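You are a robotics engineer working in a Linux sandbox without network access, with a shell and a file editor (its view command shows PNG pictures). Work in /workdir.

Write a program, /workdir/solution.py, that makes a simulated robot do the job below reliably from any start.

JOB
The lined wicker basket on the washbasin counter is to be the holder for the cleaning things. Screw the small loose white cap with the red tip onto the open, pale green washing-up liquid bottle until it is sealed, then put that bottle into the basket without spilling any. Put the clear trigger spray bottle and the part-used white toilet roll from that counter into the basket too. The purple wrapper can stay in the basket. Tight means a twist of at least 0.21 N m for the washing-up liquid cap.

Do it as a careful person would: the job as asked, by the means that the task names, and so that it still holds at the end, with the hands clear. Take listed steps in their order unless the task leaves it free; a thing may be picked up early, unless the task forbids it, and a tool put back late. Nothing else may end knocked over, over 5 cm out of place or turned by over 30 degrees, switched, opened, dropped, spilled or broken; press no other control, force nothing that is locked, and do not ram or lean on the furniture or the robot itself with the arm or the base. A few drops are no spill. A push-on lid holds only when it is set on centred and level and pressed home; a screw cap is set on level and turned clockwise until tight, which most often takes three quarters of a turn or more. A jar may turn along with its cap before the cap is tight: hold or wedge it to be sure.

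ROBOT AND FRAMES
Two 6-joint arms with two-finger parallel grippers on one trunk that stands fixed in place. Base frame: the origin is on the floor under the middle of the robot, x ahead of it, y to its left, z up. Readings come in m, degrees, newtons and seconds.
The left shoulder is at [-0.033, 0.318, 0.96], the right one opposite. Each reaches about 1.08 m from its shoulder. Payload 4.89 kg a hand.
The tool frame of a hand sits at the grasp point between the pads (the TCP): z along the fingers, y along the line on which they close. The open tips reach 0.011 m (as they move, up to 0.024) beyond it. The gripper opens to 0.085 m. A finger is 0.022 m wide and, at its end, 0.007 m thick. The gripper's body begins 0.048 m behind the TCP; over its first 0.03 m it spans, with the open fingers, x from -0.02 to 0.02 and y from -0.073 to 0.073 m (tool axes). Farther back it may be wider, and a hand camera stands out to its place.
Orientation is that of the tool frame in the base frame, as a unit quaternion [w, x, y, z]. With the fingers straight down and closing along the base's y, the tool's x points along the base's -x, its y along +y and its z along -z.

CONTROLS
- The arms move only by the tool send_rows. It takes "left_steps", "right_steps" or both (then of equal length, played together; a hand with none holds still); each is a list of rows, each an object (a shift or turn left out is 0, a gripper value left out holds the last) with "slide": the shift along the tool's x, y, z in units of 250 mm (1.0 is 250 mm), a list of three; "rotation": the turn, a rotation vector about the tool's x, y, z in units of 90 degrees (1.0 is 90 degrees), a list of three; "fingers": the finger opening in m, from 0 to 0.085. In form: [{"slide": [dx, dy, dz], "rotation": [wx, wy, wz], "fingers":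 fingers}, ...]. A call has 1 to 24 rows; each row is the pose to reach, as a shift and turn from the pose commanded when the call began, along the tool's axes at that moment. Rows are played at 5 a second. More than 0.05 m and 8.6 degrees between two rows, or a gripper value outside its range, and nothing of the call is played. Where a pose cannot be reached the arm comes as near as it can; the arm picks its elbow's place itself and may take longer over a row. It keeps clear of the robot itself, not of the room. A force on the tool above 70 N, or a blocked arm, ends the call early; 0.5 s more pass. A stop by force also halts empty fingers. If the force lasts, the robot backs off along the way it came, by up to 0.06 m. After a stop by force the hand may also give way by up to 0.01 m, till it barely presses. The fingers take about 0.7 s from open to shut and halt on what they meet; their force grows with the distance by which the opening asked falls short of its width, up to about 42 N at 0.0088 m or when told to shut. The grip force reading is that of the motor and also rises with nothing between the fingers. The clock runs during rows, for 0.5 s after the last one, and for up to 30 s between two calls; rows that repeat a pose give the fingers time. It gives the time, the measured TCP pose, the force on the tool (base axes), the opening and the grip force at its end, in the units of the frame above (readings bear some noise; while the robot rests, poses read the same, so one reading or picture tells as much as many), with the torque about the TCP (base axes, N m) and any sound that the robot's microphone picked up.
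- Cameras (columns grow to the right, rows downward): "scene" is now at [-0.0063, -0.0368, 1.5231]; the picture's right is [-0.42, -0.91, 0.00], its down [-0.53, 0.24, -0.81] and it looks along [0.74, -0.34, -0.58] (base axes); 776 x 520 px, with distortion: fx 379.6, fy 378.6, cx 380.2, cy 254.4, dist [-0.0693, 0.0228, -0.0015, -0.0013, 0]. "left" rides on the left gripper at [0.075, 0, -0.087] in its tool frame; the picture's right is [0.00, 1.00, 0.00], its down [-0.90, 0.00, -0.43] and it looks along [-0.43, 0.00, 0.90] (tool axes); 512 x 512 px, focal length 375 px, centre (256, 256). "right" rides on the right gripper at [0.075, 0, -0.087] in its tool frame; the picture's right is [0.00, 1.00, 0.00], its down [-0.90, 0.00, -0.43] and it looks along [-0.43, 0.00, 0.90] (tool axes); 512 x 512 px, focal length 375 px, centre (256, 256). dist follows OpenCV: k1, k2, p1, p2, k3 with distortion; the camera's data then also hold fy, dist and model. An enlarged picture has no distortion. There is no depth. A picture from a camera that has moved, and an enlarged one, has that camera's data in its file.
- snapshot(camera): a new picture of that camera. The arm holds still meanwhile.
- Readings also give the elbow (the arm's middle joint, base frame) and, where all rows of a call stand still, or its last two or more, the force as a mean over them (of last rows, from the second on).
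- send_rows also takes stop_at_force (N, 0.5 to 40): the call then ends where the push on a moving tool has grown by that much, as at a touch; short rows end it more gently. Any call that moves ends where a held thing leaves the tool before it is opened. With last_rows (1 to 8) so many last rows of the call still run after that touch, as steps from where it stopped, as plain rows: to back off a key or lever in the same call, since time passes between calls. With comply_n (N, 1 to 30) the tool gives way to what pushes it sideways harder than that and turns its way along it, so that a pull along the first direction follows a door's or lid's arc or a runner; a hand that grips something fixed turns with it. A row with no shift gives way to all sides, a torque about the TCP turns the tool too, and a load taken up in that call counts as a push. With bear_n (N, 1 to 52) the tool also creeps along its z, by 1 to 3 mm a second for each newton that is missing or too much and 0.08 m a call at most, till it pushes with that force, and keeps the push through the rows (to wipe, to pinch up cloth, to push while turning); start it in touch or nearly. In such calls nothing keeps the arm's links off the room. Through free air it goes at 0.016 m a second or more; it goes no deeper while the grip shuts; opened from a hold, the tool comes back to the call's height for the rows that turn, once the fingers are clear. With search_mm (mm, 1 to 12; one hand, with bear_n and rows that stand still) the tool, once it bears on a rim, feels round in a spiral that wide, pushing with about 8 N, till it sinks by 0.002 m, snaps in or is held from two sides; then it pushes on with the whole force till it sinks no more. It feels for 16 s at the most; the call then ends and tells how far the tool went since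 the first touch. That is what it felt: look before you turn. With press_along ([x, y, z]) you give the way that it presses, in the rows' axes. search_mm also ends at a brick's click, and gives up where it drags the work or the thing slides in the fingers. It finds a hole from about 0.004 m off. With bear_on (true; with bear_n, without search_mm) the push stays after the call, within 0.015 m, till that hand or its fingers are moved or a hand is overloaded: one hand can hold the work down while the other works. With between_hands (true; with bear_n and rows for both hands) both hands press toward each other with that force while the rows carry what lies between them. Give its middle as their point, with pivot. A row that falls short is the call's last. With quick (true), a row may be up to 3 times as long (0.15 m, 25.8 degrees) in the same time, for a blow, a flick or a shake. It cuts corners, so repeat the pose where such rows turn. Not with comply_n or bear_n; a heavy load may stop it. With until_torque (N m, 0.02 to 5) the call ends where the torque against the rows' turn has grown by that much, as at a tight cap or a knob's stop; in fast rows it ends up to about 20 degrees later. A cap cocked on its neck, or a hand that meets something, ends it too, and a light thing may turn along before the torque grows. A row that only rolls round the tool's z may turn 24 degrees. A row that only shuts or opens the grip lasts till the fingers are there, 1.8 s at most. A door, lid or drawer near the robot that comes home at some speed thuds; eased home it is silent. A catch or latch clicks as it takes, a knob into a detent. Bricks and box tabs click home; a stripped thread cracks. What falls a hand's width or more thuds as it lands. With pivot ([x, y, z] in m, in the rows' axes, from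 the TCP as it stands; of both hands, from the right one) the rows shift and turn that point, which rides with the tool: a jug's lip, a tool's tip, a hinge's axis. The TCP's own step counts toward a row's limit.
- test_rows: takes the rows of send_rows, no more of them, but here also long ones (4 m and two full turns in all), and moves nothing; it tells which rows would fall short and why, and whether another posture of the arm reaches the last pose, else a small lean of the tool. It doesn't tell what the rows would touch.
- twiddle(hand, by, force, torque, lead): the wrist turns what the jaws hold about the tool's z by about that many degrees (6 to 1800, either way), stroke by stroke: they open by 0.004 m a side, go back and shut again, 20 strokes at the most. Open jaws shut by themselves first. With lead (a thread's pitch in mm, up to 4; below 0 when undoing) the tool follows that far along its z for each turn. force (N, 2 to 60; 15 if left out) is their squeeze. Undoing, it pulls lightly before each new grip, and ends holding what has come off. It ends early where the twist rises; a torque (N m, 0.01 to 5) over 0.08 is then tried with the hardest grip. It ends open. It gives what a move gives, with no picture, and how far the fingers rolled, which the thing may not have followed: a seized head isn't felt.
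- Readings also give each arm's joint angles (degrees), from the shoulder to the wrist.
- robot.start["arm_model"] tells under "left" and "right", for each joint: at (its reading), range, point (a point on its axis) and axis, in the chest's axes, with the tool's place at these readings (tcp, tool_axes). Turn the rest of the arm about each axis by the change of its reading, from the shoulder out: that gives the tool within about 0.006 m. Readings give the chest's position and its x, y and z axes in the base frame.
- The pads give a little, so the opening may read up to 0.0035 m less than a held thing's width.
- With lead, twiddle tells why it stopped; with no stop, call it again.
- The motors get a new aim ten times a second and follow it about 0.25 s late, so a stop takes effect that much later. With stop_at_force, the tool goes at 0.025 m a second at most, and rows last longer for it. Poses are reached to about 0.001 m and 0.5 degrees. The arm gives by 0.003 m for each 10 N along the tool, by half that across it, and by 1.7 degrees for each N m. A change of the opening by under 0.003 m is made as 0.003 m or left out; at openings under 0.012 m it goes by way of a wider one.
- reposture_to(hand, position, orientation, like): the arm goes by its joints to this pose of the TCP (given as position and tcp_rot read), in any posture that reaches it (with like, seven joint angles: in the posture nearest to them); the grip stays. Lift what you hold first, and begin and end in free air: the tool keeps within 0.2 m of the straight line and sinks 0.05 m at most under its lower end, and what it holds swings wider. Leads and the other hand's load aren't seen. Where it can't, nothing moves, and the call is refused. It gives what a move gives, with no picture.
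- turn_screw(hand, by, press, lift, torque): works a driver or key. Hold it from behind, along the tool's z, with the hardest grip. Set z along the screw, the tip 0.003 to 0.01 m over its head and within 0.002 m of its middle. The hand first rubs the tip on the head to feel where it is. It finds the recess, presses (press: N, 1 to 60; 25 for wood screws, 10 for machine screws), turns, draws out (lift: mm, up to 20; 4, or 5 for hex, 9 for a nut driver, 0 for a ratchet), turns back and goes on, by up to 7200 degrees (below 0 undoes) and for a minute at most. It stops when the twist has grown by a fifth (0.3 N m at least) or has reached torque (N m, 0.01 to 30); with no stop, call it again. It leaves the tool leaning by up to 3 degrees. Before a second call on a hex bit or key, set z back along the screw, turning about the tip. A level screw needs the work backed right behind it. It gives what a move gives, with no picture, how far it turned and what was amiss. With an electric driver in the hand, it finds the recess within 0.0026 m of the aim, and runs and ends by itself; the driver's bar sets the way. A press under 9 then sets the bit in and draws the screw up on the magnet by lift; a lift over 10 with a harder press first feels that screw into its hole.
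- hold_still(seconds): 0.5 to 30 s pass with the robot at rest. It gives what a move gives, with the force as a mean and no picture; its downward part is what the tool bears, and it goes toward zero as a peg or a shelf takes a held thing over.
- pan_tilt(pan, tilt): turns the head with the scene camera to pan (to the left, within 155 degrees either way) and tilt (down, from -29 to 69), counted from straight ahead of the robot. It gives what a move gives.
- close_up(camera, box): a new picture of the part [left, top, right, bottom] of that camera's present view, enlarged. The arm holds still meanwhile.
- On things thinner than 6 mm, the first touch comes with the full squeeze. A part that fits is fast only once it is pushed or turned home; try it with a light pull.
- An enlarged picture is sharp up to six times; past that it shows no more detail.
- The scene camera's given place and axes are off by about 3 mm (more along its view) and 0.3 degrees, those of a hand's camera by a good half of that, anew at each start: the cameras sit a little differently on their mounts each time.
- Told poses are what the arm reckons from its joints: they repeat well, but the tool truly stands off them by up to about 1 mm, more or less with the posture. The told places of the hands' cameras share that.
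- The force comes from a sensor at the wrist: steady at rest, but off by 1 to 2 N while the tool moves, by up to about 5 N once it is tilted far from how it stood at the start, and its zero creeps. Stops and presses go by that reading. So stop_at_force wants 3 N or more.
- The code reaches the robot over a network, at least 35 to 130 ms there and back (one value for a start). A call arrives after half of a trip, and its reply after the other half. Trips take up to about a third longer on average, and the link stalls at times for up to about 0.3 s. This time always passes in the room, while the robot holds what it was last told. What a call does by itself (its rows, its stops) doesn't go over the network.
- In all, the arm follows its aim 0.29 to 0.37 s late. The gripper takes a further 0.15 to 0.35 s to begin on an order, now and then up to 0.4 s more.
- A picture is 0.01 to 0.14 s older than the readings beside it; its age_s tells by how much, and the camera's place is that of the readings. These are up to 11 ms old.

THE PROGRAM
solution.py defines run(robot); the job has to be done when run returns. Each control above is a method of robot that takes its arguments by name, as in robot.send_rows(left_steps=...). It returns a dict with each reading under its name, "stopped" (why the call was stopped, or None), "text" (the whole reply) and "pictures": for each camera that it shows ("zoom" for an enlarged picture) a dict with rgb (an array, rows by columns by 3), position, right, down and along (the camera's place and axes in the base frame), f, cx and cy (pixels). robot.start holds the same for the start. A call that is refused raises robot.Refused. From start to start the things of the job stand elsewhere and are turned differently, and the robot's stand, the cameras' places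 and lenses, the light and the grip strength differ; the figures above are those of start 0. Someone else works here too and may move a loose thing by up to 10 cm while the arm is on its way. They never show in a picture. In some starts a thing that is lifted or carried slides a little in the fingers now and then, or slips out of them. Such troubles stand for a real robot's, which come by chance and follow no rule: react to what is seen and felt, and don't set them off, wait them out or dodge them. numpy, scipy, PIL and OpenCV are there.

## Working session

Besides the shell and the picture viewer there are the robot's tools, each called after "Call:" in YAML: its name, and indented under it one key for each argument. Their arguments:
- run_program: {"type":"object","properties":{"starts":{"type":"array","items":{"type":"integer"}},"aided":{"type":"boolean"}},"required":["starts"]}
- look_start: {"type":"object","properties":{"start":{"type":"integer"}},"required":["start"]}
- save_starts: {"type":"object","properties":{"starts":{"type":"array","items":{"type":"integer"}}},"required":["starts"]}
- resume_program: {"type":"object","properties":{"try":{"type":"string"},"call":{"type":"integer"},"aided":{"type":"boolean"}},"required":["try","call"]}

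Start 0 reads:
time: 0.0
left_position: [0.3841, -0.0541, 1.2981]
left_tcp_rot: [0.001, 0.0, 1.0, 0.0]
left_ft_force: [0.0, 0.0, 0.0]
left_moment: [0.0, 0.0, 0.0]
left_grip_width: 0.0851
left_grasp_force: 0.1
left_joint angles: [42.2, 14.2, 0.0, 50.4, 64.6, 90.0, 42.1]
left_elbow: [0.133, 0.3451, 1.372]
right_position: [0.3965, -0.3962, 1.2839]
right_tcp_rot: [0.0, 0.0, 1.0, 0.0]
right_ft_force: [0.0, 0.0, 0.0]
right_moment: [0.0, 0.0, 0.0]
right_grip_width: 0.0851
right_grasp_force: 0.1
right_joint angles: [-19.4, -20.0, 0.0, 84.9, 64.9, 90.0, -19.4]
right_elbow: [-0.075, -0.365, 1.359]
chest position: [0.0002, -0.0, 0.9598]
chest axes: [[1.0, 0.0, 0.0], [0.0, 1.0, 0.0], [0.0, 0.0, 1.0]]
head pan, tilt: [-24.8, 35.5]
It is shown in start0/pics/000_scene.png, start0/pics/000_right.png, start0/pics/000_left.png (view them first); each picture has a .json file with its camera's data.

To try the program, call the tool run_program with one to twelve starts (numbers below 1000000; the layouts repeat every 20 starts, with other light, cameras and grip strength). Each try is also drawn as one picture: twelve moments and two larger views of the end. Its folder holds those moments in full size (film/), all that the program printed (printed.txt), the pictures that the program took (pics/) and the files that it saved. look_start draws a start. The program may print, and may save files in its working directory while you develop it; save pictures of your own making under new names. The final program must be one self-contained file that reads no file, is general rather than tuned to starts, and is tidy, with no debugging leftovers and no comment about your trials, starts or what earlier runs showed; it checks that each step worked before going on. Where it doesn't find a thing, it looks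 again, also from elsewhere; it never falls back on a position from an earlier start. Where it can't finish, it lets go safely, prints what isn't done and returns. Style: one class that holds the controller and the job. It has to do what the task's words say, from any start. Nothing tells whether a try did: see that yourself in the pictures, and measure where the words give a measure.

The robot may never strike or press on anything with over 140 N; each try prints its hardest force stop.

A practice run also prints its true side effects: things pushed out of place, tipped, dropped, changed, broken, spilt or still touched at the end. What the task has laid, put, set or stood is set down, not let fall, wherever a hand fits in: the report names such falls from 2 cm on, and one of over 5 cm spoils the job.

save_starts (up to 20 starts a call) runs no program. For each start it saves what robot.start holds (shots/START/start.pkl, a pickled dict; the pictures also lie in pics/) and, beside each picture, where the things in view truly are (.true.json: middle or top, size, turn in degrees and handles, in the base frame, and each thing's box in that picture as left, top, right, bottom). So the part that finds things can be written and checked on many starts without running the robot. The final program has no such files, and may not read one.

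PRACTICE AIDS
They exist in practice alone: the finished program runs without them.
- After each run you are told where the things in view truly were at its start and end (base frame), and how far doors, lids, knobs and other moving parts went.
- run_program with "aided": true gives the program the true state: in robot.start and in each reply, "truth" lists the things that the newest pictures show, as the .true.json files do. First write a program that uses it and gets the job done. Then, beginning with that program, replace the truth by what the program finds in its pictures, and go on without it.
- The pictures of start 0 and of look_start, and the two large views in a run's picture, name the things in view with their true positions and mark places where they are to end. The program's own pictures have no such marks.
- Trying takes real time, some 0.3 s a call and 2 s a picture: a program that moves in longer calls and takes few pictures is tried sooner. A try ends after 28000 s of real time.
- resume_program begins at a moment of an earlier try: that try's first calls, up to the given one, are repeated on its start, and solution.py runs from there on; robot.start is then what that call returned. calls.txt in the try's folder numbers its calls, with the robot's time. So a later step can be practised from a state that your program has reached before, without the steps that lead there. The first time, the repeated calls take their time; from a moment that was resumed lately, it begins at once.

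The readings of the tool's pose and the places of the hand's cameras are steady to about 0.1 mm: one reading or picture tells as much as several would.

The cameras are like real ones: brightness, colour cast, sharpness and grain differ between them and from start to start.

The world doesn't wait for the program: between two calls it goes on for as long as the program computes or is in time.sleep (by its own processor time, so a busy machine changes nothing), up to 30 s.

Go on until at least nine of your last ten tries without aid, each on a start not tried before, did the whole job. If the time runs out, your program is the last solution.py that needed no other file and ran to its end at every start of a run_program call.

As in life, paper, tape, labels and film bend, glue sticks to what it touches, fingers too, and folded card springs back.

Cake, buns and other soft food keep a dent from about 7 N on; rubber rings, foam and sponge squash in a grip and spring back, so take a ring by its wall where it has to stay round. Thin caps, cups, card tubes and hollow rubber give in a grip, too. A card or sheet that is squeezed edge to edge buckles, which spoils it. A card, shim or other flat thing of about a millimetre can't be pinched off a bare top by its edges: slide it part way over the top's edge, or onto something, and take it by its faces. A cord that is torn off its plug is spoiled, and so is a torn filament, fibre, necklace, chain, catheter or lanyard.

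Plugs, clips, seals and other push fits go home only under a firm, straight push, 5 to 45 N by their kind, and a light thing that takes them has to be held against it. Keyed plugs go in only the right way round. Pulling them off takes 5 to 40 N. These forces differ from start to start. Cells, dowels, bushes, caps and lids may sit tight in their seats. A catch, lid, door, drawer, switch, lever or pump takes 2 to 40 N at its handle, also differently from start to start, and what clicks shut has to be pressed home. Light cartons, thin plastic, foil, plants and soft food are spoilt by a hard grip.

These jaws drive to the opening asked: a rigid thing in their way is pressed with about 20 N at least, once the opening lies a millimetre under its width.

```bash
cd /workdir; ls -laR . | head -60; nproc; free -g; python3 -V; pip list 2>/dev/null
```

```text
.:
total 16
drwxr-xr-x  4 agent agent 4096 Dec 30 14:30 .
drwxr-xr-x 22 root  root  4096 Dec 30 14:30 ..
drwxr-xr-x  2 agent agent 4096 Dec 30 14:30 pics
drwxr-xr-x  3 agent agent 4096 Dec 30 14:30 start0

./pics:
total 8
drwxr-xr-x 2 agent agent 4096 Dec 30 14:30 .
drwxr-xr-x 4 agent agent 4096 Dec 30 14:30 ..

./start0:
total 12
drwxr-xr-x 3 agent agent 4096 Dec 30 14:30 .
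drwxr-xr-x 4 agent agent 4096 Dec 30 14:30 ..
drwxr-xr-x 2 agent agent 4096 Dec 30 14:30 pics

./start0/pics:
total 1284
drwxr-xr-x 2 agent agent   4096 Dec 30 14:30 .
drwxr-xr-x 3 agent agent   4096 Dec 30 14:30 ..
-rw-r--r-- 1 agent agent    193 Jan  1  1970 000_left.json
-rw-r--r-- 1 agent agent 388389 Jan  1  1970 000_left.png
-rw-r--r-- 1 agent agent    195 Jan  1  1970 000_right.json
-rw-r--r-- 1 agent agent 366964 Jan  1  1970 000_right.png
-rw-r--r-- 1 agent agent    280 Jan  1  1970 000_scene.json
-rw-r--r-- 1 agent agent 534394 Jan  1  1970 000_scene.png
2
               total        used        free      shared  buff/cache   available
Mem:               3           0           3           0           0           3
Swap:              0           0           0
Python 3.13.15
```

View /workdir/start0/pics/000_scene.png

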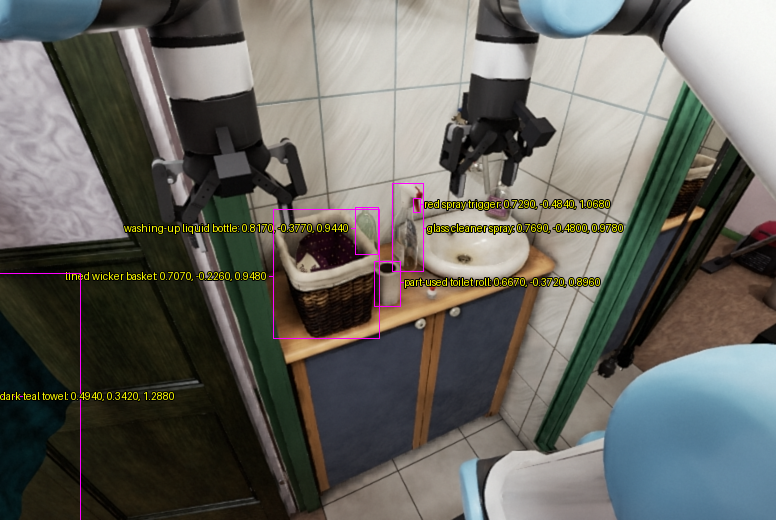

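View /workdir/start0/pics/000_right.png

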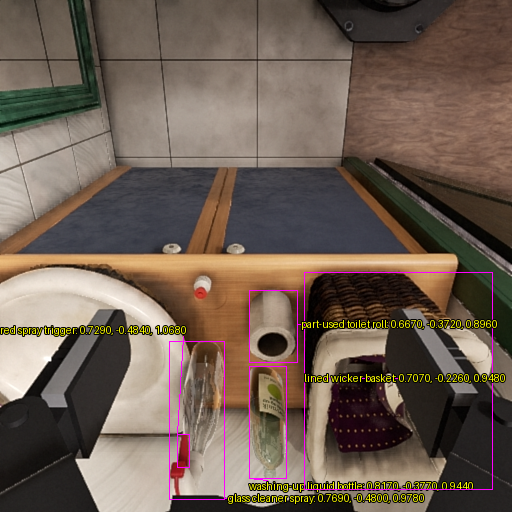

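View /workdir/start0/pics/000_left.png

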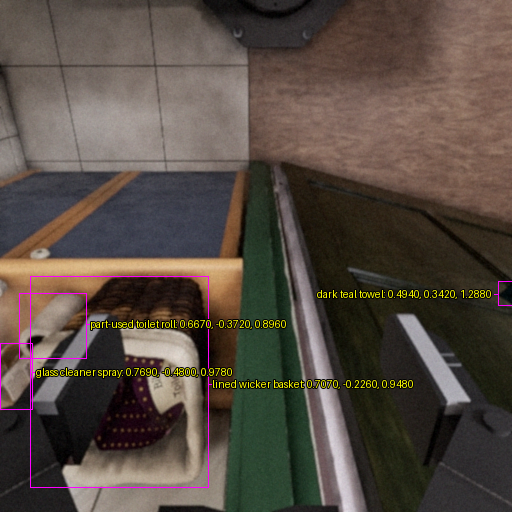

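Call:
save_starts:
  starts: [0,1,2,3,4,5,6,7,8,9,10,11,12,13,14,15,16,17,18,19]

```text
shots/0: start.pkl, pics/000_scene.true.json, pics/000_right.true.json, pics/000_left.true.json
shots/1: start.pkl, pics/000_scene.true.json, pics/000_right.true.json, pics/000_left.true.json
shots/2: start.pkl, pics/000_scene.true.json, pics/000_right.true.json, pics/000_left.true.json
shots/3: start.pkl, pics/000_scene.true.json, pics/000_right.true.json, pics/000_left.true.json
shots/4: start.pkl, pics/000_scene.true.json, pics/000_right.true.json, pics/000_left.true.json
shots/5: start.pkl, pics/000_scene.true.json, pics/000_right.true.json, pics/000_left.true.json
shots/6: start.pkl, pics/000_scene.true.json, pics/000_right.true.json, pics/000_left.true.json
shots/7: start.pkl, pics/000_scene.true.json, pics/000_right.true.json, pics/000_left.true.json
shots/8: start.pkl, pics/000_scene.true.json, pics/000_right.true.json, pics/000_left.true.json
shots/9: start.pkl, pics/000_scene.true.json, pics/000_right.true.json, pics/000_left.true.json
shots/10: start.pkl, pics/000_scene.true.json, pics/000_right.true.json, pics/000_left.true.json
shots/11: start.pkl, pics/000_scene.true.json, pics/000_right.true.json, pics/000_left.true.json
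shots/12: start.pkl, pics/000_scene.true.json, pics/000_right.true.json, pics/000_left.true.json
shots/13: start.pkl, pics/000_scene.true.json, pics/000_right.true.json, pics/000_left.true.json
shots/14: start.pkl, pics/000_scene.true.json, pics/000_right.true.json, pics/000_left.true.json
shots/15: start.pkl, pics/000_scene.true.json, pics/000_right.true.json, pics/000_left.true.json
shots/16: start.pkl, pics/000_scene.true.json, pics/000_right.true.json, pics/000_left.true.json
shots/17: start.pkl, pics/000_scene.true.json, pics/000_right.true.json, pics/000_left.true.json
shots/18: start.pkl, pics/000_scene.true.json, pics/000_right.true.json, pics/000_left.true.json
shots/19: start.pkl, pics/000_scene.true.json, pics/000_right.true.json, pics/000_left.true.json
```

```bash
cd /workdir; cat start0/pics/*.json; ls -R shots | head -30; python3 -c "
import numpy, scipy, cv2, PIL; print(numpy.__version__, scipy.__version__, cv2.__version__, PIL.__version__)"; python3 -c "import matplotlib" ; python3 -c "import sklearn"; python3 -c "import torch"; which gcc g++
```

```text
{"position": [0.3098, -0.0543, 1.3862], "right": [-0.0006, 1.0, -0.0014], "down": [0.9029, 0.0012, 0.43], "along": [0.43, -0.001, -0.9029], "f": 374.7, "cx": 256.0, "cy": 256.0, "age_s": 0.035}{"position": [0.3211, -0.3963, 1.3715], "right": [-0.001, 1.0, -0.001], "down": [0.9031, 0.0014, 0.4296], "along": [0.4296, -0.0004, -0.9031], "f": 374.7, "cx": 256.0, "cy": 256.0, "age_s": 0.03}{"position": [-0.0063, -0.0368, 1.5231], "right": [-0.4189, -0.908, 0.0], "down": [-0.5277, 0.2435, -0.8138], "along": [0.7389, -0.3409, -0.5812], "f": 379.6, "cx": 380.2, "cy": 254.4, "fy": 378.6, "dist": [-0.0693, 0.0228, -0.0015, -0.0013, 0], "model": "radial", "age_s": 0.046}shots:
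0
1
10
11
12
13
14
15
16
17
18
19
2
3
4
5
6
7
8
9

shots/0:
pics
start.pkl

shots/0/pics:
000_left.json
000_left.png
000_left.true.json
2.3.5 1.16.1 4.12.0 12.3.0Traceback (most recent call last):
  File "<string>", line 1, in <module>
    import matplotlib
ModuleNotFoundError: No module named 'matplotlib'
Traceback (most recent call last):
  File "<string>", line 1, in <module>
    import sklearn
ModuleNotFoundError: No module named 'sklearn'
Traceback (most recent call last):
  File "<string>", line 1, in <module>
    import torch
ModuleNotFoundError: No module named 'torch'
which: no gcc in (/usr/local/sbin:/usr/local/bin:/usr/sbin:/usr/bin:/sbin:/bin)
which: no g++ in (/usr/local/sbin:/usr/local/bin:/usr/sbin:/usr/bin:/sbin:/bin)
```

```bash
cd /workdir; cat shots/0/pics/000_scene.true.json; echo; cat shots/0/pics/000_right.true.json; echo; python3 -c "
import pickle, numpy as np
np.set_printoptions(threshold=10)
d=pickle.load(open('shots/0/start.pkl','rb'))
for k,v in d.items():
    if k=='pictures':
        for c,p in v.items(): print(c,{a:(b.shape if a=='rgb' else b) for a,b in p.items()})
    else: print(k,':',v)
"
```

```text
{"time_s": 0.0, "things": [{"name": "washing-up liquid bottle", "centre": [0.817, -0.377, 0.944], "size": [0.07, 0.045, 0.192], "yaw": -130.0, "tilt": 0, "foot_top_z": [0.848, 1.04], "box": [355, 207, 378, 254]}, {"name": "lined wicker basket", "centre": [0.707, -0.226, 0.948], "size": [0.236, 0.192, 0.2], "yaw": -180.0, "tilt": 0, "foot_top_z": [0.848, 1.048], "box": [273, 209, 379, 338]}, {"name": "glass cleaner spray", "centre": [0.769, -0.48, 0.978], "size": [0.105, 0.054, 0.261], "yaw": 5.0, "tilt": 0, "foot_top_z": [0.848, 1.109], "box": [392, 183, 423, 271]}, {"name": "part-used toilet roll", "centre": [0.667, -0.372, 0.896], "size":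 [0.068, 0.068, 0.097], "yaw": -179.0, "tilt": 0, "foot_top_z": [0.848, 0.945], "box": [374, 261, 400, 306]}, {"name": "red spray trigger", "centre": [0.729, -0.484, 1.068], "handles": [[0.724, -0.484, 1.062]], "moves": "turns", "axis": [0.08, -1.0, 0.0], "pivot": [0.737, -0.483, 1.09], "now": -0.0, "shut_open": [0.0, 22.0], "box": [413, 198, 420, 212]}, {"name": "dark teal towel", "centre": [0.494, 0.342, 1.288], "corners": [[0.596, 0.29, 1.46], [0.615, 0.321, 1.202], [0.38, 0.387, 1.383], [0.361, 0.341, 1.284]], "top_z": 1.574, "own_corners": [[0.611, 0.316, 0.894], [0.387, 0.371, 0.885], [0.361, 0.341, 1.284], [0.593, 0.293, 1.274]], "lies_open": 0.07, "box": [-25, 273, 80, 523]}]}
{"time_s": 0.0, "things": [{"name": "washing-up liquid bottle", "centre": [0.817, -0.377, 0.944], "size": [0.07, 0.045, 0.192], "yaw": -130.0, "tilt": 0, "foot_top_z": [0.848, 1.04], "box": [249, 366, 286, 478]}, {"name": "lined wicker basket", "centre": [0.707, -0.226, 0.948], "size": [0.236, 0.192, 0.2], "yaw": -180.0, "tilt": 0, "foot_top_z": [0.848, 1.048], "box": [304, 272, 492, 489]}, {"name": "glass cleaner spray", "centre": [0.769, -0.48, 0.978], "size": [0.105, 0.054, 0.261], "yaw": 5.0, "tilt": 0, "foot_top_z": [0.848, 1.109], "box": [169, 341, 224, 499]}, {"name": "part-used toilet roll", "centre": [0.667, -0.372, 0.896], "size": [0.068, 0.068, 0.097], "yaw": -179.0, "tilt": 0, "foot_top_z": [0.848, 0.945], "box": [249, 290, 297, 362]}, {"name": "red spray trigger", "centre": [0.729, -0.484, 1.068], "handles": [[0.724, -0.484, 1.062]], "moves": "turns", "axis": [0.08, -1.0, 0.0], "pivot": [0.737, -0.483, 1.09], "now": -0.0, "shut_open": [0.0, 22.0], "box": [177, 434, 189, 467]}, {"name": "dark teal towel", "centre": [0.494, 0.342, 1.288], "corners": [[0.596, 0.29, 1.46], [0.615,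 0.321, 1.202], [0.38, 0.387, 1.383], [0.361, 0.341, 1.284]], "top_z": 1.574, "own_corners": [[0.611, 0.316, 0.894], [0.387, 0.371, 0.885], [0.361, 0.341, 1.284], [0.593, 0.293, 1.274]], "lies_open": 0.07}]}
stopped : None
text : time: 0.0
left_position: [0.3841, -0.0541, 1.2981]
left_tcp_rot: [0.001, 0.0, 1.0, 0.0]
left_ft_force: [0.0, 0.0, 0.0]
left_moment: [0.0, 0.0, 0.0]
left_grip_width: 0.0851
left_grasp_force: 0.1
left_joint angles: [42.2, 14.2, 0.0, 50.4, 64.6, 90.0, 42.1]
left_elbow: [0.133, 0.3451, 1.372]
right_position: [0.3965, -0.3962, 1.2839]
right_tcp_rot: [0.0, 0.0, 1.0, 0.0]
right_ft_force: [0.0, 0.0, 0.0]
right_moment: [0.0, 0.0, 0.0]
right_grip_width: 0.0851
right_grasp_force: 0.1
right_joint angles: [-19.4, -20.0, 0.0, 84.9, 64.9, 90.0, -19.4]
right_elbow: [-0.075, -0.365, 1.359]
chest position: [0.0002, -0.0, 0.9598]
chest axes: [[1.0, 0.0, 0.0], [0.0, 1.0, 0.0], [0.0, 0.0, 1.0]]
head pan, tilt: [-24.8, 35.5]
time : 0.0
left_position : [0.3841, -0.0541, 1.2981]
left_tcp_rot : [0.001, 0.0, 1.0, 0.0]
left_ft_force : [0.0, 0.0, 0.0]
left_moment : [0.0, 0.0, 0.0]
left_grip_width : 0.0851
left_grasp_force : 0.1
left_joint angles : [42.2, 14.2, 0.0, 50.4, 64.6, 90.0, 42.1]
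left_elbow : [0.133, 0.3451, 1.372]
right_position : [0.3965, -0.3962, 1.2839]
right_tcp_rot : [0.0, 0.0, 1.0, 0.0]
right_ft_force : [0.0, 0.0, 0.0]
right_moment : [0.0, 0.0, 0.0]
right_grip_width : 0.0851
right_grasp_force : 0.1
right_joint angles : [-19.4, -20.0, 0.0, 84.9, 64.9, 90.0, -19.4]
right_elbow : [-0.075, -0.365, 1.359]
chest position : [0.0002, -0.0, 0.9598]
chest axes : [[1.0, 0.0, 0.0], [0.0, 1.0, 0.0], [0.0, 0.0, 1.0]]
head pan, tilt : [-24.8, 35.5]
scene {'position': array([-0.0063, -0.0368,  1.5231]), 'right': array([-0.4189, -0.908 ,  0.    ]), 'down': array([-0.5277,  0.2435, -0.8138]), 'along': array([ 0.7389, -0.3409, -0.5812]), 'f': 379.6, 'cx': 380.2, 'cy': 254.4, 'fy': 378.6, 'dist': array([-0.0693,  0.0228, -0.0015, -0.0013,  0.    ]), 'model': 'radial', 'age_s': 0.046, 'rgb': (520, 776, 3)}
right {'position': array([ 0.3211, -0.3963,  1.3715]), 'right': array([-0.001,  1.   , -0.001]), 'down': array([0.9031, 0.0014, 0.4296]), 'along': array([ 4.296e-01, -4.000e-04, -9.031e-01]), 'f': 374.7, 'cx': 256.0, 'cy': 256.0, 'age_s': 0.03, 'rgb': (512, 512, 3)}
left {'position': array([ 0.3098, -0.0543,  1.3862]), 'right': array([-6.0e-04,  1.0e+00, -1.4e-03]), 'down': array([0.9029, 0.0012, 0.43  ]), 'along': array([ 0.43  , -0.001 , -0.9029]), 'f': 374.7, 'cx': 256.0, 'cy': 256.0, 'age_s': 0.035, 'rgb': (512, 512, 3)}
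arm_model : {'left': {'at': [42.17, 14.21, 0.0, 50.38, 64.63, 90.03, 42.13], 'range': [[-170.0, 170.0], [-95.0, 112.0], [0.0, 0.0], [2.0, 164.0], [-66.0, 273.0], [-170.0, 170.0], [-175.0, 175.0]], 'point': [[0.06, 0.42, 0.0], [-0.0326, 0.3177, 0.0], [-0.0326, 0.3177, 0.0], [0.1326, 0.3448, 0.412], [0.395, 0.1071, 0.5803], [0.3098, 0.013, 0.5803], [0.384, -0.0542, 0.4803]], 'axis': [[0.0, 0.0, -1.0], [0.6713, 0.7412, 0.0], [0.0, 0.0, 0.0], [0.6713, 0.7412, 0.0], [-0.6713, -0.7412, 0.0], [0.7412, -0.6713, 0.0009], [-0.001, 0.0002, 1.0]], 'slides': [False, False, False, False, False, False, False], 'tcp': [0.3841, -0.0542, 0.3383], 'tool_axes': [[-1.0, 0.0007, -0.001], [0.0007, 1.0, -0.0002], [0.001, -0.0002, -1.0]]}, 'right': {'at': [-19.39, -20.01, 0.0, 84.87, 64.88, 90.0, -19.36], 'range': [[-170.0, 170.0], [-95.0, 112.0], [0.0, 0.0], [2.0, 164.0], [-66.0, 273.0], [-170.0, 170.0], [-175.0, 175.0]], 'point': [[0.06, -0.42, 0.0], [0.1058, -0.2898, 0.0], [0.1058, -0.2898, 0.0], [-0.0748, -0.3651, 0.3994], [0.2599, -0.4829, 0.5659], [0.3021, -0.3631, 0.5659], [0.3964, -0.3963, 0.4659]], 'axis': [[0.0, 0.0, 1.0], [0.3319, 0.9433, 0.0], [0.0, 0.0, 0.0], [0.3319, 0.9433, 0.0], [-0.3319, -0.9433, 0.0], [-0.9433, 0.3319, -0.0003], [0.0003, -0.0001, -1.0]], 'slides': [False, False, False, False, False, False, False], 'tcp': [0.3965, -0.3963, 0.3239], 'tool_axes': [[-1.0, 0.0004, -0.0003], [0.0004, 1.0, -0.0001], [0.0003, -0.0001, -1.0]]}}
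```

```bash
cd /workdir; mkdir -p tmp; python3 -c "
from PIL import Image
for cam,sz,name in (('scene',(776,520),'s'),('right',(512,512),'r')):
  for b in range(0,20,6 if cam=='right' else 4):
    n=6 if cam=='right' else 4
    W=3 if cam=='right' else 2
    m=Image.new('RGB',(sz[0]*W,sz[1]*2))
    for i in range(n):
        if b+i<20: m.paste(Image.open(f'shots/{b+i}/pics/000_{cam}.png'),((i%W)*sz[0],(i//W)*sz[1]))
    m.save(f'tmp/m_{name}{b}.png')
"; ls tmp
```

```text
m_r0.png
m_r12.png
m_r18.png
m_r6.png
m_s0.png
m_s12.png
m_s16.png
m_s4.png
m_s8.png
```

View /workdir/tmp/m_s0.png

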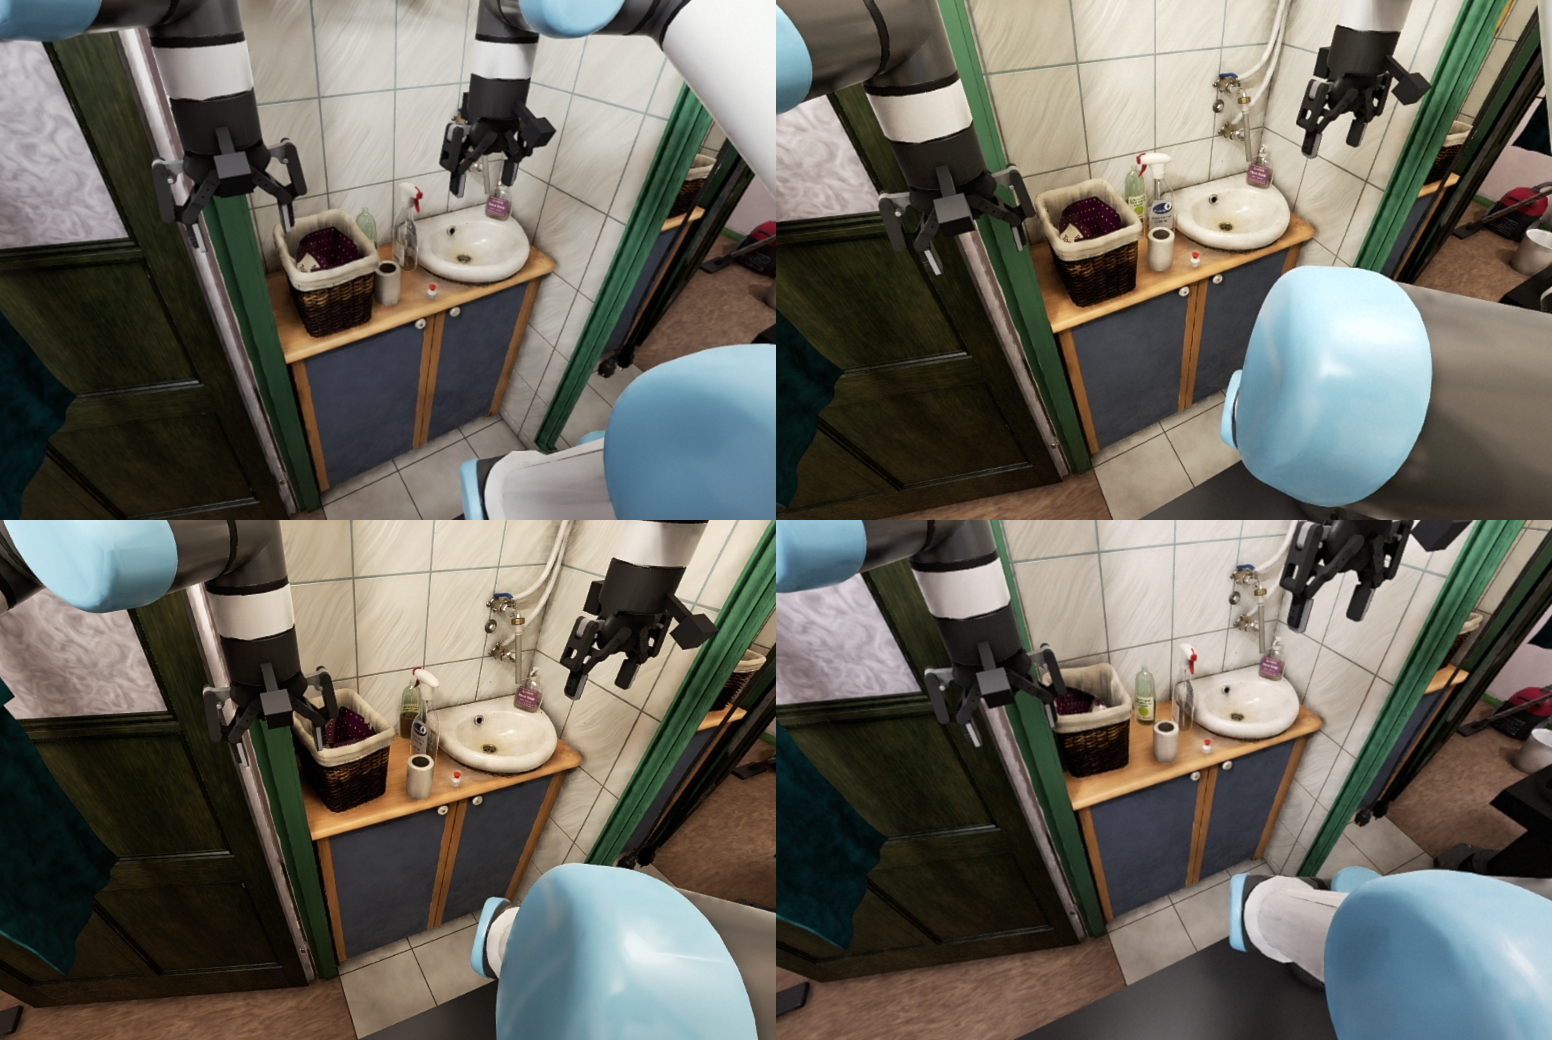

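View /workdir/tmp/m_r0.png

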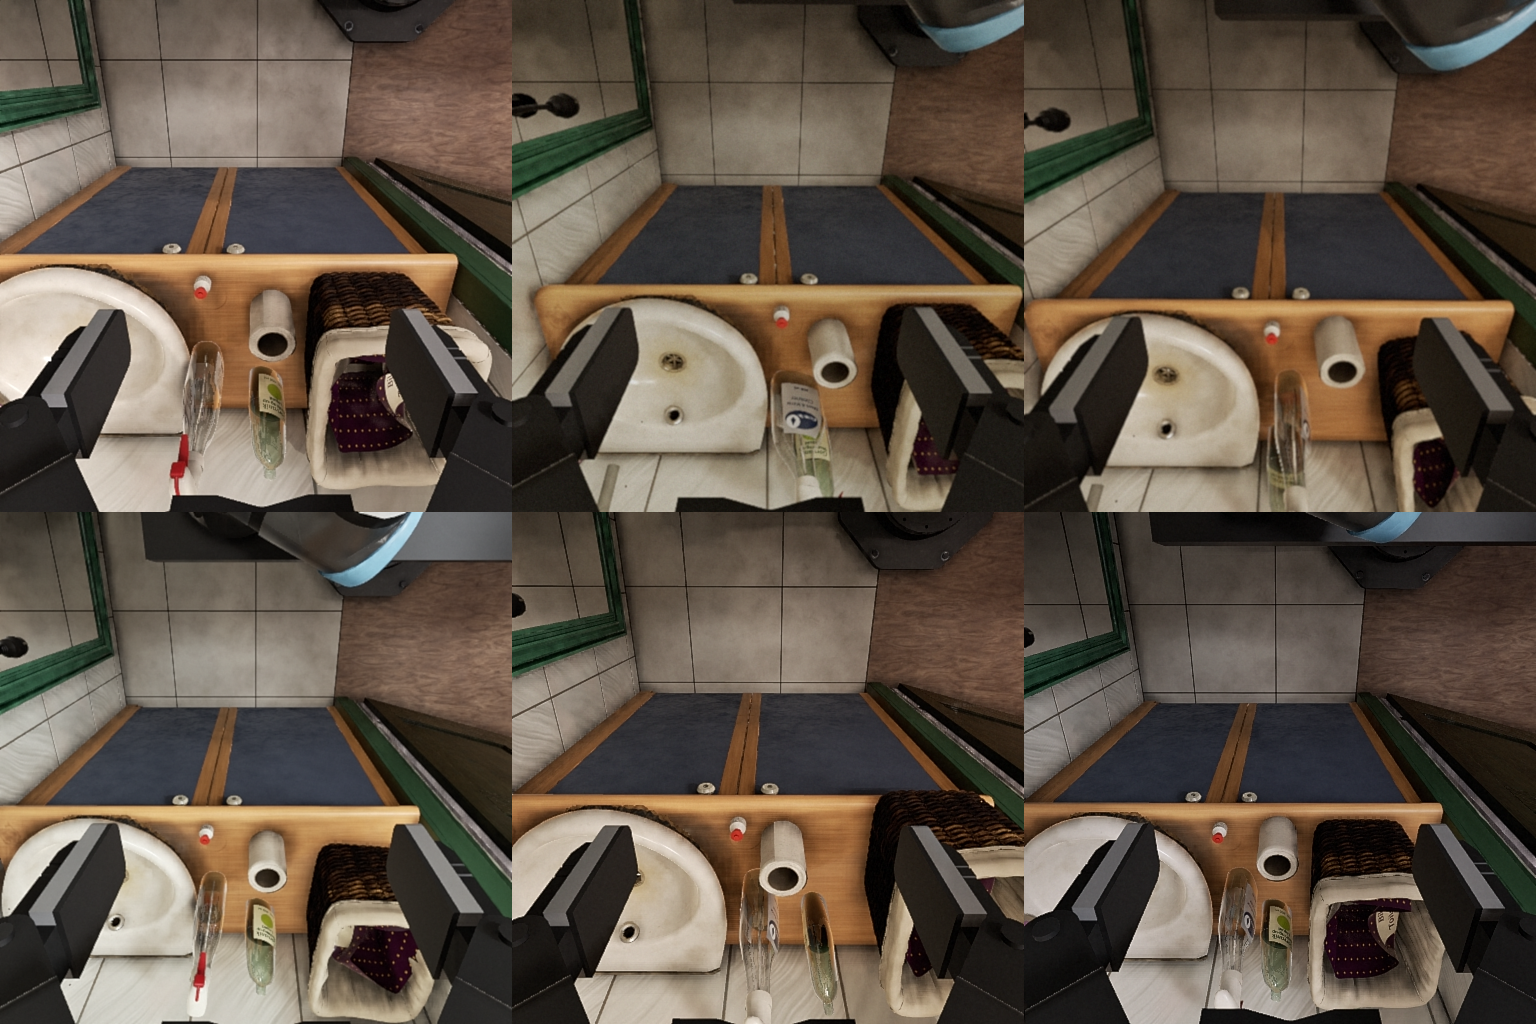

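```bash
cd /workdir; python3 -c "
import json,pickle
for s in range(20):
    T={}
    for c in ('scene','right','left'):
        for t in json.load(open(f'shots/{s}/pics/000_{c}.true.json'))['things']: T[t['name']]=t
    d=pickle.load(open(f'shots/{s}/start.pkl','rb'))
    print('---',s,d['left_position'],d['right_position'],d['chest position'],d['head pan, tilt'])
    for n,t in T.items():
        if 'size' in t: print('   ',n[:26].ljust(26),t['centre'],t['size'],t['yaw'],t['foot_top_z'])
"
```

```text
--- 0 [0.3841, -0.0541, 1.2981] [0.3965, -0.3962, 1.2839] [0.0002, -0.0, 0.9598] [-24.8, 35.5]
    washing-up liquid bottle   [0.817, -0.377, 0.944] [0.07, 0.045, 0.192] -130.0 [0.848, 1.04]
    lined wicker basket        [0.707, -0.226, 0.948] [0.236, 0.192, 0.2] -180.0 [0.848, 1.048]
    glass cleaner spray        [0.769, -0.48, 0.978] [0.105, 0.054, 0.261] 5.0 [0.848, 1.109]
    part-used toilet roll      [0.667, -0.372, 0.896] [0.068, 0.068, 0.097] -179.0 [0.848, 0.945]
--- 1 [0.3879, -0.0072, 1.2381] [0.3327, -0.504, 1.2973] [0.0001, 0.0001, 0.9599] [-27.0, 40.0]
    washing-up liquid bottle   [0.87, -0.422, 0.944] [0.07, 0.045, 0.192] -88.0 [0.848, 1.04]
    lined wicker basket        [0.707, -0.226, 0.948] [0.236, 0.192, 0.2] 180.0 [0.848, 1.048]
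    glass cleaner spray        [0.775, -0.445, 0.978] [0.105, 0.054, 0.261] -105.0 [0.848, 1.109]
    part-used toilet roll      [0.665, -0.4, 0.896] [0.068, 0.068, 0.097] 137.0 [0.848, 0.945]
--- 2 [0.3854, -0.0457, 1.239] [0.3114, -0.4662, 1.2889] [0.0, 0.0002, 0.9599] [-20.6, 40.4]
    washing-up liquid bottle   [0.867, -0.455, 0.944] [0.07, 0.045, 0.192] 71.0 [0.848, 1.04]
    lined wicker basket        [0.737, -0.201, 0.948] [0.236, 0.192, 0.2] -169.0 [0.848, 1.048]
    glass cleaner spray        [0.758, -0.443, 0.978] [0.105, 0.054, 0.261] -166.0 [0.848, 1.109]
    part-used toilet roll      [0.63, -0.374, 0.896] [0.068, 0.068, 0.097] -81.0 [0.848, 0.945]
--- 3 [0.3879, -0.0168, 1.2392] [0.2769, -0.3855, 1.3598] [0.0002, -0.0, 0.9601] [-24.7, 44.8]
    washing-up liquid bottle   [0.817, -0.377, 0.944] [0.07, 0.045, 0.192] -130.0 [0.848, 1.04]
    lined wicker basket        [0.76, -0.189, 0.948] [0.236, 0.192, 0.2] -5.0 [0.848, 1.048]
    glass cleaner spray        [0.753, -0.473, 0.978] [0.105, 0.054, 0.261] -8.0 [0.848, 1.109]
    part-used toilet roll      [0.653, -0.366, 0.896] [0.068, 0.068, 0.097] 124.0 [0.848, 0.945]
--- 4 [0.3881, 0.004, 1.2395] [0.3559, -0.4333, 1.2654] [0.0001, -0.0001, 0.9601] [-26.5, 42.1]
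    washing-up liquid bottle   [0.792, -0.35, 0.944] [0.07, 0.045, 0.192] 15.0 [0.848, 1.04]
    lined wicker basket        [0.664, -0.183, 0.948] [0.236, 0.192, 0.2] -180.0 [0.848, 1.048]
    glass cleaner spray        [0.758, -0.443, 0.978] [0.105, 0.054, 0.261] -166.0 [0.848, 1.109]
    part-used toilet roll      [0.648, -0.411, 0.896] [0.068, 0.068, 0.097] -180.0 [0.848, 0.945]
--- 5 [0.3852, -0.049, 1.2377] [0.2998, -0.3675, 1.3321] [0.0002, -0.0002, 0.96] [-32.6, 41.0]
    washing-up liquid bottle   [0.817, -0.377, 0.944] [0.07, 0.045, 0.192] -130.0 [0.848, 1.04]
    lined wicker basket        [0.707, -0.226, 0.948] [0.236, 0.192, 0.2] -180.0 [0.848, 1.048]
    glass cleaner spray        [0.758, -0.443, 0.978] [0.105, 0.054, 0.261] -166.0 [0.848, 1.109]
    part-used toilet roll      [0.626, -0.375, 0.896] [0.068, 0.068, 0.097] 96.0 [0.848, 0.945]
--- 6 [0.388, -0.0081, 1.2389] [0.2626, -0.3948, 1.3454] [0.0, -0.0001, 0.9599] [-14.3, 42.8]
    washing-up liquid bottle   [0.862, -0.453, 0.944] [0.07, 0.045, 0.192] 92.0 [0.848, 1.04]
    lined wicker basket        [0.722, -0.206, 0.948] [0.236, 0.192, 0.2] -13.0 [0.848, 1.048]
    glass cleaner spray        [0.758, -0.443, 0.978] [0.105, 0.054, 0.261] -166.0 [0.848, 1.109]
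    part-used toilet roll      [0.624, -0.398, 0.896] [0.068, 0.068, 0.097] 116.0 [0.848, 0.945]
--- 7 [0.387, -0.0276, 1.2391] [0.3001, -0.367, 1.337] [-0.0002, 0.0001, 0.9599] [-13.7, 37.0]
    washing-up liquid bottle   [0.766, -0.378, 0.944] [0.07, 0.045, 0.192] 176.0 [0.848, 1.04]
    lined wicker basket        [0.738, -0.228, 0.948] [0.236, 0.192, 0.2] 4.0 [0.848, 1.048]
    glass cleaner spray        [0.789, -0.474, 0.978] [0.105, 0.054, 0.261] -15.0 [0.848, 1.109]
    part-used toilet roll      [0.614, -0.392, 0.896] [0.068, 0.068, 0.097] -27.0 [0.848, 0.945]
--- 8 [0.3873, 0.0081, 1.2926] [0.3901, -0.4021, 1.3034] [-0.0002, 0.0002, 0.96] [-25.2, 43.3]
    washing-up liquid bottle   [0.817, -0.377, 0.944] [0.07, 0.045, 0.192] -130.0 [0.848, 1.04]
    lined wicker basket        [0.774, -0.185, 0.948] [0.236, 0.192, 0.2] 3.0 [0.848, 1.048]
    glass cleaner spray        [0.758, -0.443, 0.978] [0.105, 0.054, 0.261] -166.0 [0.848, 1.109]
    part-used toilet roll      [0.612, -0.383, 0.896] [0.068, 0.068, 0.097] 115.0 [0.848, 0.945]
--- 9 [0.3821, -0.0662, 1.287] [0.4093, -0.6274, 1.2797] [0.0, 0.0, 0.9601] [-19.2, 29.0]
    washing-up liquid bottle   [0.866, -0.428, 0.944] [0.07, 0.045, 0.192] -163.0 [0.848, 1.04]
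    lined wicker basket        [0.707, -0.226, 0.948] [0.236, 0.192, 0.2] 180.0 [0.848, 1.048]
    glass cleaner spray        [0.758, -0.443, 0.978] [0.105, 0.054, 0.261] -166.0 [0.848, 1.109]
    part-used toilet roll      [0.613, -0.401, 0.896] [0.068, 0.068, 0.097] 27.0 [0.848, 0.945]
--- 10 [0.3836, -0.0603, 1.238] [0.4277, -0.6078, 1.2683] [0.0001, 0.0001, 0.9601] [-28.7, 37.1]
    washing-up liquid bottle   [0.817, -0.377, 0.944] [0.07, 0.045, 0.192] -130.0 [0.848, 1.04]
    lined wicker basket        [0.707, -0.226, 0.948] [0.236, 0.192, 0.2] -180.0 [0.848, 1.048]
    glass cleaner spray        [0.758, -0.443, 0.978] [0.105, 0.054, 0.261] -166.0 [0.848, 1.109]
    part-used toilet roll      [0.616, -0.381, 0.896] [0.068, 0.068, 0.097] -32.0 [0.848, 0.945]
--- 11 [0.3856, -0.0434, 1.2392] [0.2868, -0.3782, 1.3349] [0.0001, -0.0, 0.9602] [-20.8, 30.6]
    washing-up liquid bottle   [0.839, -0.349, 0.944] [0.07, 0.045, 0.192] -89.0 [0.848, 1.04]
    lined wicker basket        [0.729, -0.202, 0.948] [0.236, 0.192, 0.2] -179.0 [0.848, 1.048]
    glass cleaner spray        [0.818, -0.473, 0.978] [0.105, 0.054, 0.261] -162.0 [0.848, 1.109]
    part-used toilet roll      [0.697, -0.465, 0.896] [0.068, 0.068, 0.097] 68.0 [0.848, 0.945]
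--- 12 [0.3888, 0.0031, 1.2585] [0.3244, -0.3458, 1.3624] [0.0, -0.0, 0.9599] [-31.1, 30.5]
    washing-up liquid bottle   [0.816, -0.377, 0.944] [0.07, 0.045, 0.192] -130.0 [0.848, 1.04]
    lined wicker basket        [0.707, -0.226, 0.948] [0.236, 0.192, 0.2] 180.0 [0.848, 1.048]
    glass cleaner spray        [0.758, -0.443, 0.978] [0.105, 0.054, 0.261] -166.0 [0.848, 1.109]
    part-used toilet roll      [0.622, -0.387, 0.896] [0.068, 0.068, 0.097] -55.0 [0.848, 0.945]
--- 13 [0.3869, -0.0293, 1.2378] [0.2992, -0.3687, 1.3633] [-0.0, 0.0001, 0.9599] [-29.0, 28.7]
    washing-up liquid bottle   [0.816, -0.377, 0.944] [0.07, 0.045, 0.192] -130.0 [0.848, 1.04]
    lined wicker basket        [0.707, -0.226, 0.948] [0.236, 0.192, 0.2] 180.0 [0.848, 1.048]
    glass cleaner spray        [0.758, -0.443, 0.978] [0.105, 0.054, 0.261] -166.0 [0.848, 1.109]
    part-used toilet roll      [0.617, -0.401, 0.896] [0.068, 0.068, 0.097] 136.0 [0.848, 0.945]
--- 14 [0.3854, -0.0406, 1.2379] [0.3402, -0.3298, 1.3192] [0.0002, -0.0, 0.96] [-16.9, 28.5]
    washing-up liquid bottle   [0.864, -0.325, 0.944] [0.07, 0.045, 0.192] -85.0 [0.848, 1.04]
    lined wicker basket        [0.707, -0.226, 0.948] [0.236, 0.192, 0.2] 180.0 [0.848, 1.048]
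    glass cleaner spray        [0.734, -0.402, 0.978] [0.105, 0.054, 0.261] -65.0 [0.848, 1.109]
    part-used toilet roll      [0.615, -0.385, 0.896] [0.068, 0.068, 0.097] -116.0 [0.848, 0.945]
--- 15 [0.3881, -0.0094, 1.2392] [0.3704, -0.5328, 1.3061] [-0.0001, 0.0, 0.9599] [-8.7, 39.1]
    washing-up liquid bottle   [0.817, -0.377, 0.944] [0.07, 0.045, 0.192] -130.0 [0.848, 1.04]
    lined wicker basket        [0.701, -0.202, 0.948] [0.236, 0.192, 0.2] 8.0 [0.848, 1.048]
    glass cleaner spray        [0.758, -0.443, 0.978] [0.105, 0.054, 0.261] -166.0 [0.848, 1.109]
    part-used toilet roll      [0.648, -0.411, 0.896] [0.068, 0.068, 0.097] -180.0 [0.848, 0.945]
--- 16 [0.3881, -0.0158, 1.239] [0.3373, -0.447, 1.3318] [0.0002, 0.0001, 0.9601] [-12.8, 35.7]
    washing-up liquid bottle   [0.816, -0.377, 0.944] [0.07, 0.045, 0.192] -130.0 [0.848, 1.04]
    lined wicker basket        [0.701, -0.205, 0.948] [0.236, 0.192, 0.2] -170.0 [0.848, 1.048]
    glass cleaner spray        [0.758, -0.443, 0.978] [0.105, 0.054, 0.261] -166.0 [0.848, 1.109]
    part-used toilet roll      [0.626, -0.383, 0.896] [0.068, 0.068, 0.097] -117.0 [0.848, 0.945]
--- 17 [0.388, -0.0025, 1.2825] [0.3288, -0.3414, 1.3315] [0.0, -0.0001, 0.9602] [-21.2, 33.9]
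    washing-up liquid bottle   [0.816, -0.377, 0.944] [0.07, 0.045, 0.192] -130.0 [0.848, 1.04]
    lined wicker basket        [0.711, -0.2, 0.948] [0.236, 0.192, 0.2] -89.0 [0.848, 1.048]
    glass cleaner spray        [0.758, -0.443, 0.978] [0.105, 0.054, 0.261] -166.0 [0.848, 1.109]
    part-used toilet roll      [0.623, -0.399, 0.896] [0.068, 0.068, 0.097] -17.0 [0.848, 0.945]
--- 18 [0.3877, 0.0019, 1.2375] [0.325, -0.3448, 1.3356] [0.0001, -0.0001, 0.96] [-27.5, 45.6]
    washing-up liquid bottle   [0.816, -0.377, 0.944] [0.07, 0.045, 0.192] -130.0 [0.848, 1.04]
    lined wicker basket        [0.707, -0.226, 0.948] [0.236, 0.192, 0.2] 180.0 [0.848, 1.048]
    glass cleaner spray        [0.758, -0.443, 0.978] [0.105, 0.054, 0.261] -166.0 [0.848, 1.109]
    part-used toilet roll      [0.636, -0.404, 0.896] [0.068, 0.068, 0.097] 137.0 [0.848, 0.945]
--- 19 [0.3869, -0.028, 1.2911] [0.3227, -0.3483, 1.3625] [0.0001, 0.0, 0.9598] [-28.7, 31.5]
    washing-up liquid bottle   [0.863, -0.377, 0.944] [0.07, 0.045, 0.192] 55.0 [0.848, 1.04]
    lined wicker basket        [0.707, -0.226, 0.948] [0.236, 0.192, 0.2] 180.0 [0.848, 1.048]
    glass cleaner spray        [0.757, -0.478, 0.978] [0.105, 0.054, 0.261] 172.0 [0.848, 1.109]
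    part-used toilet roll      [0.615, -0.406, 0.896] [0.068, 0.068, 0.097] 39.0 [0.848, 0.945]
```

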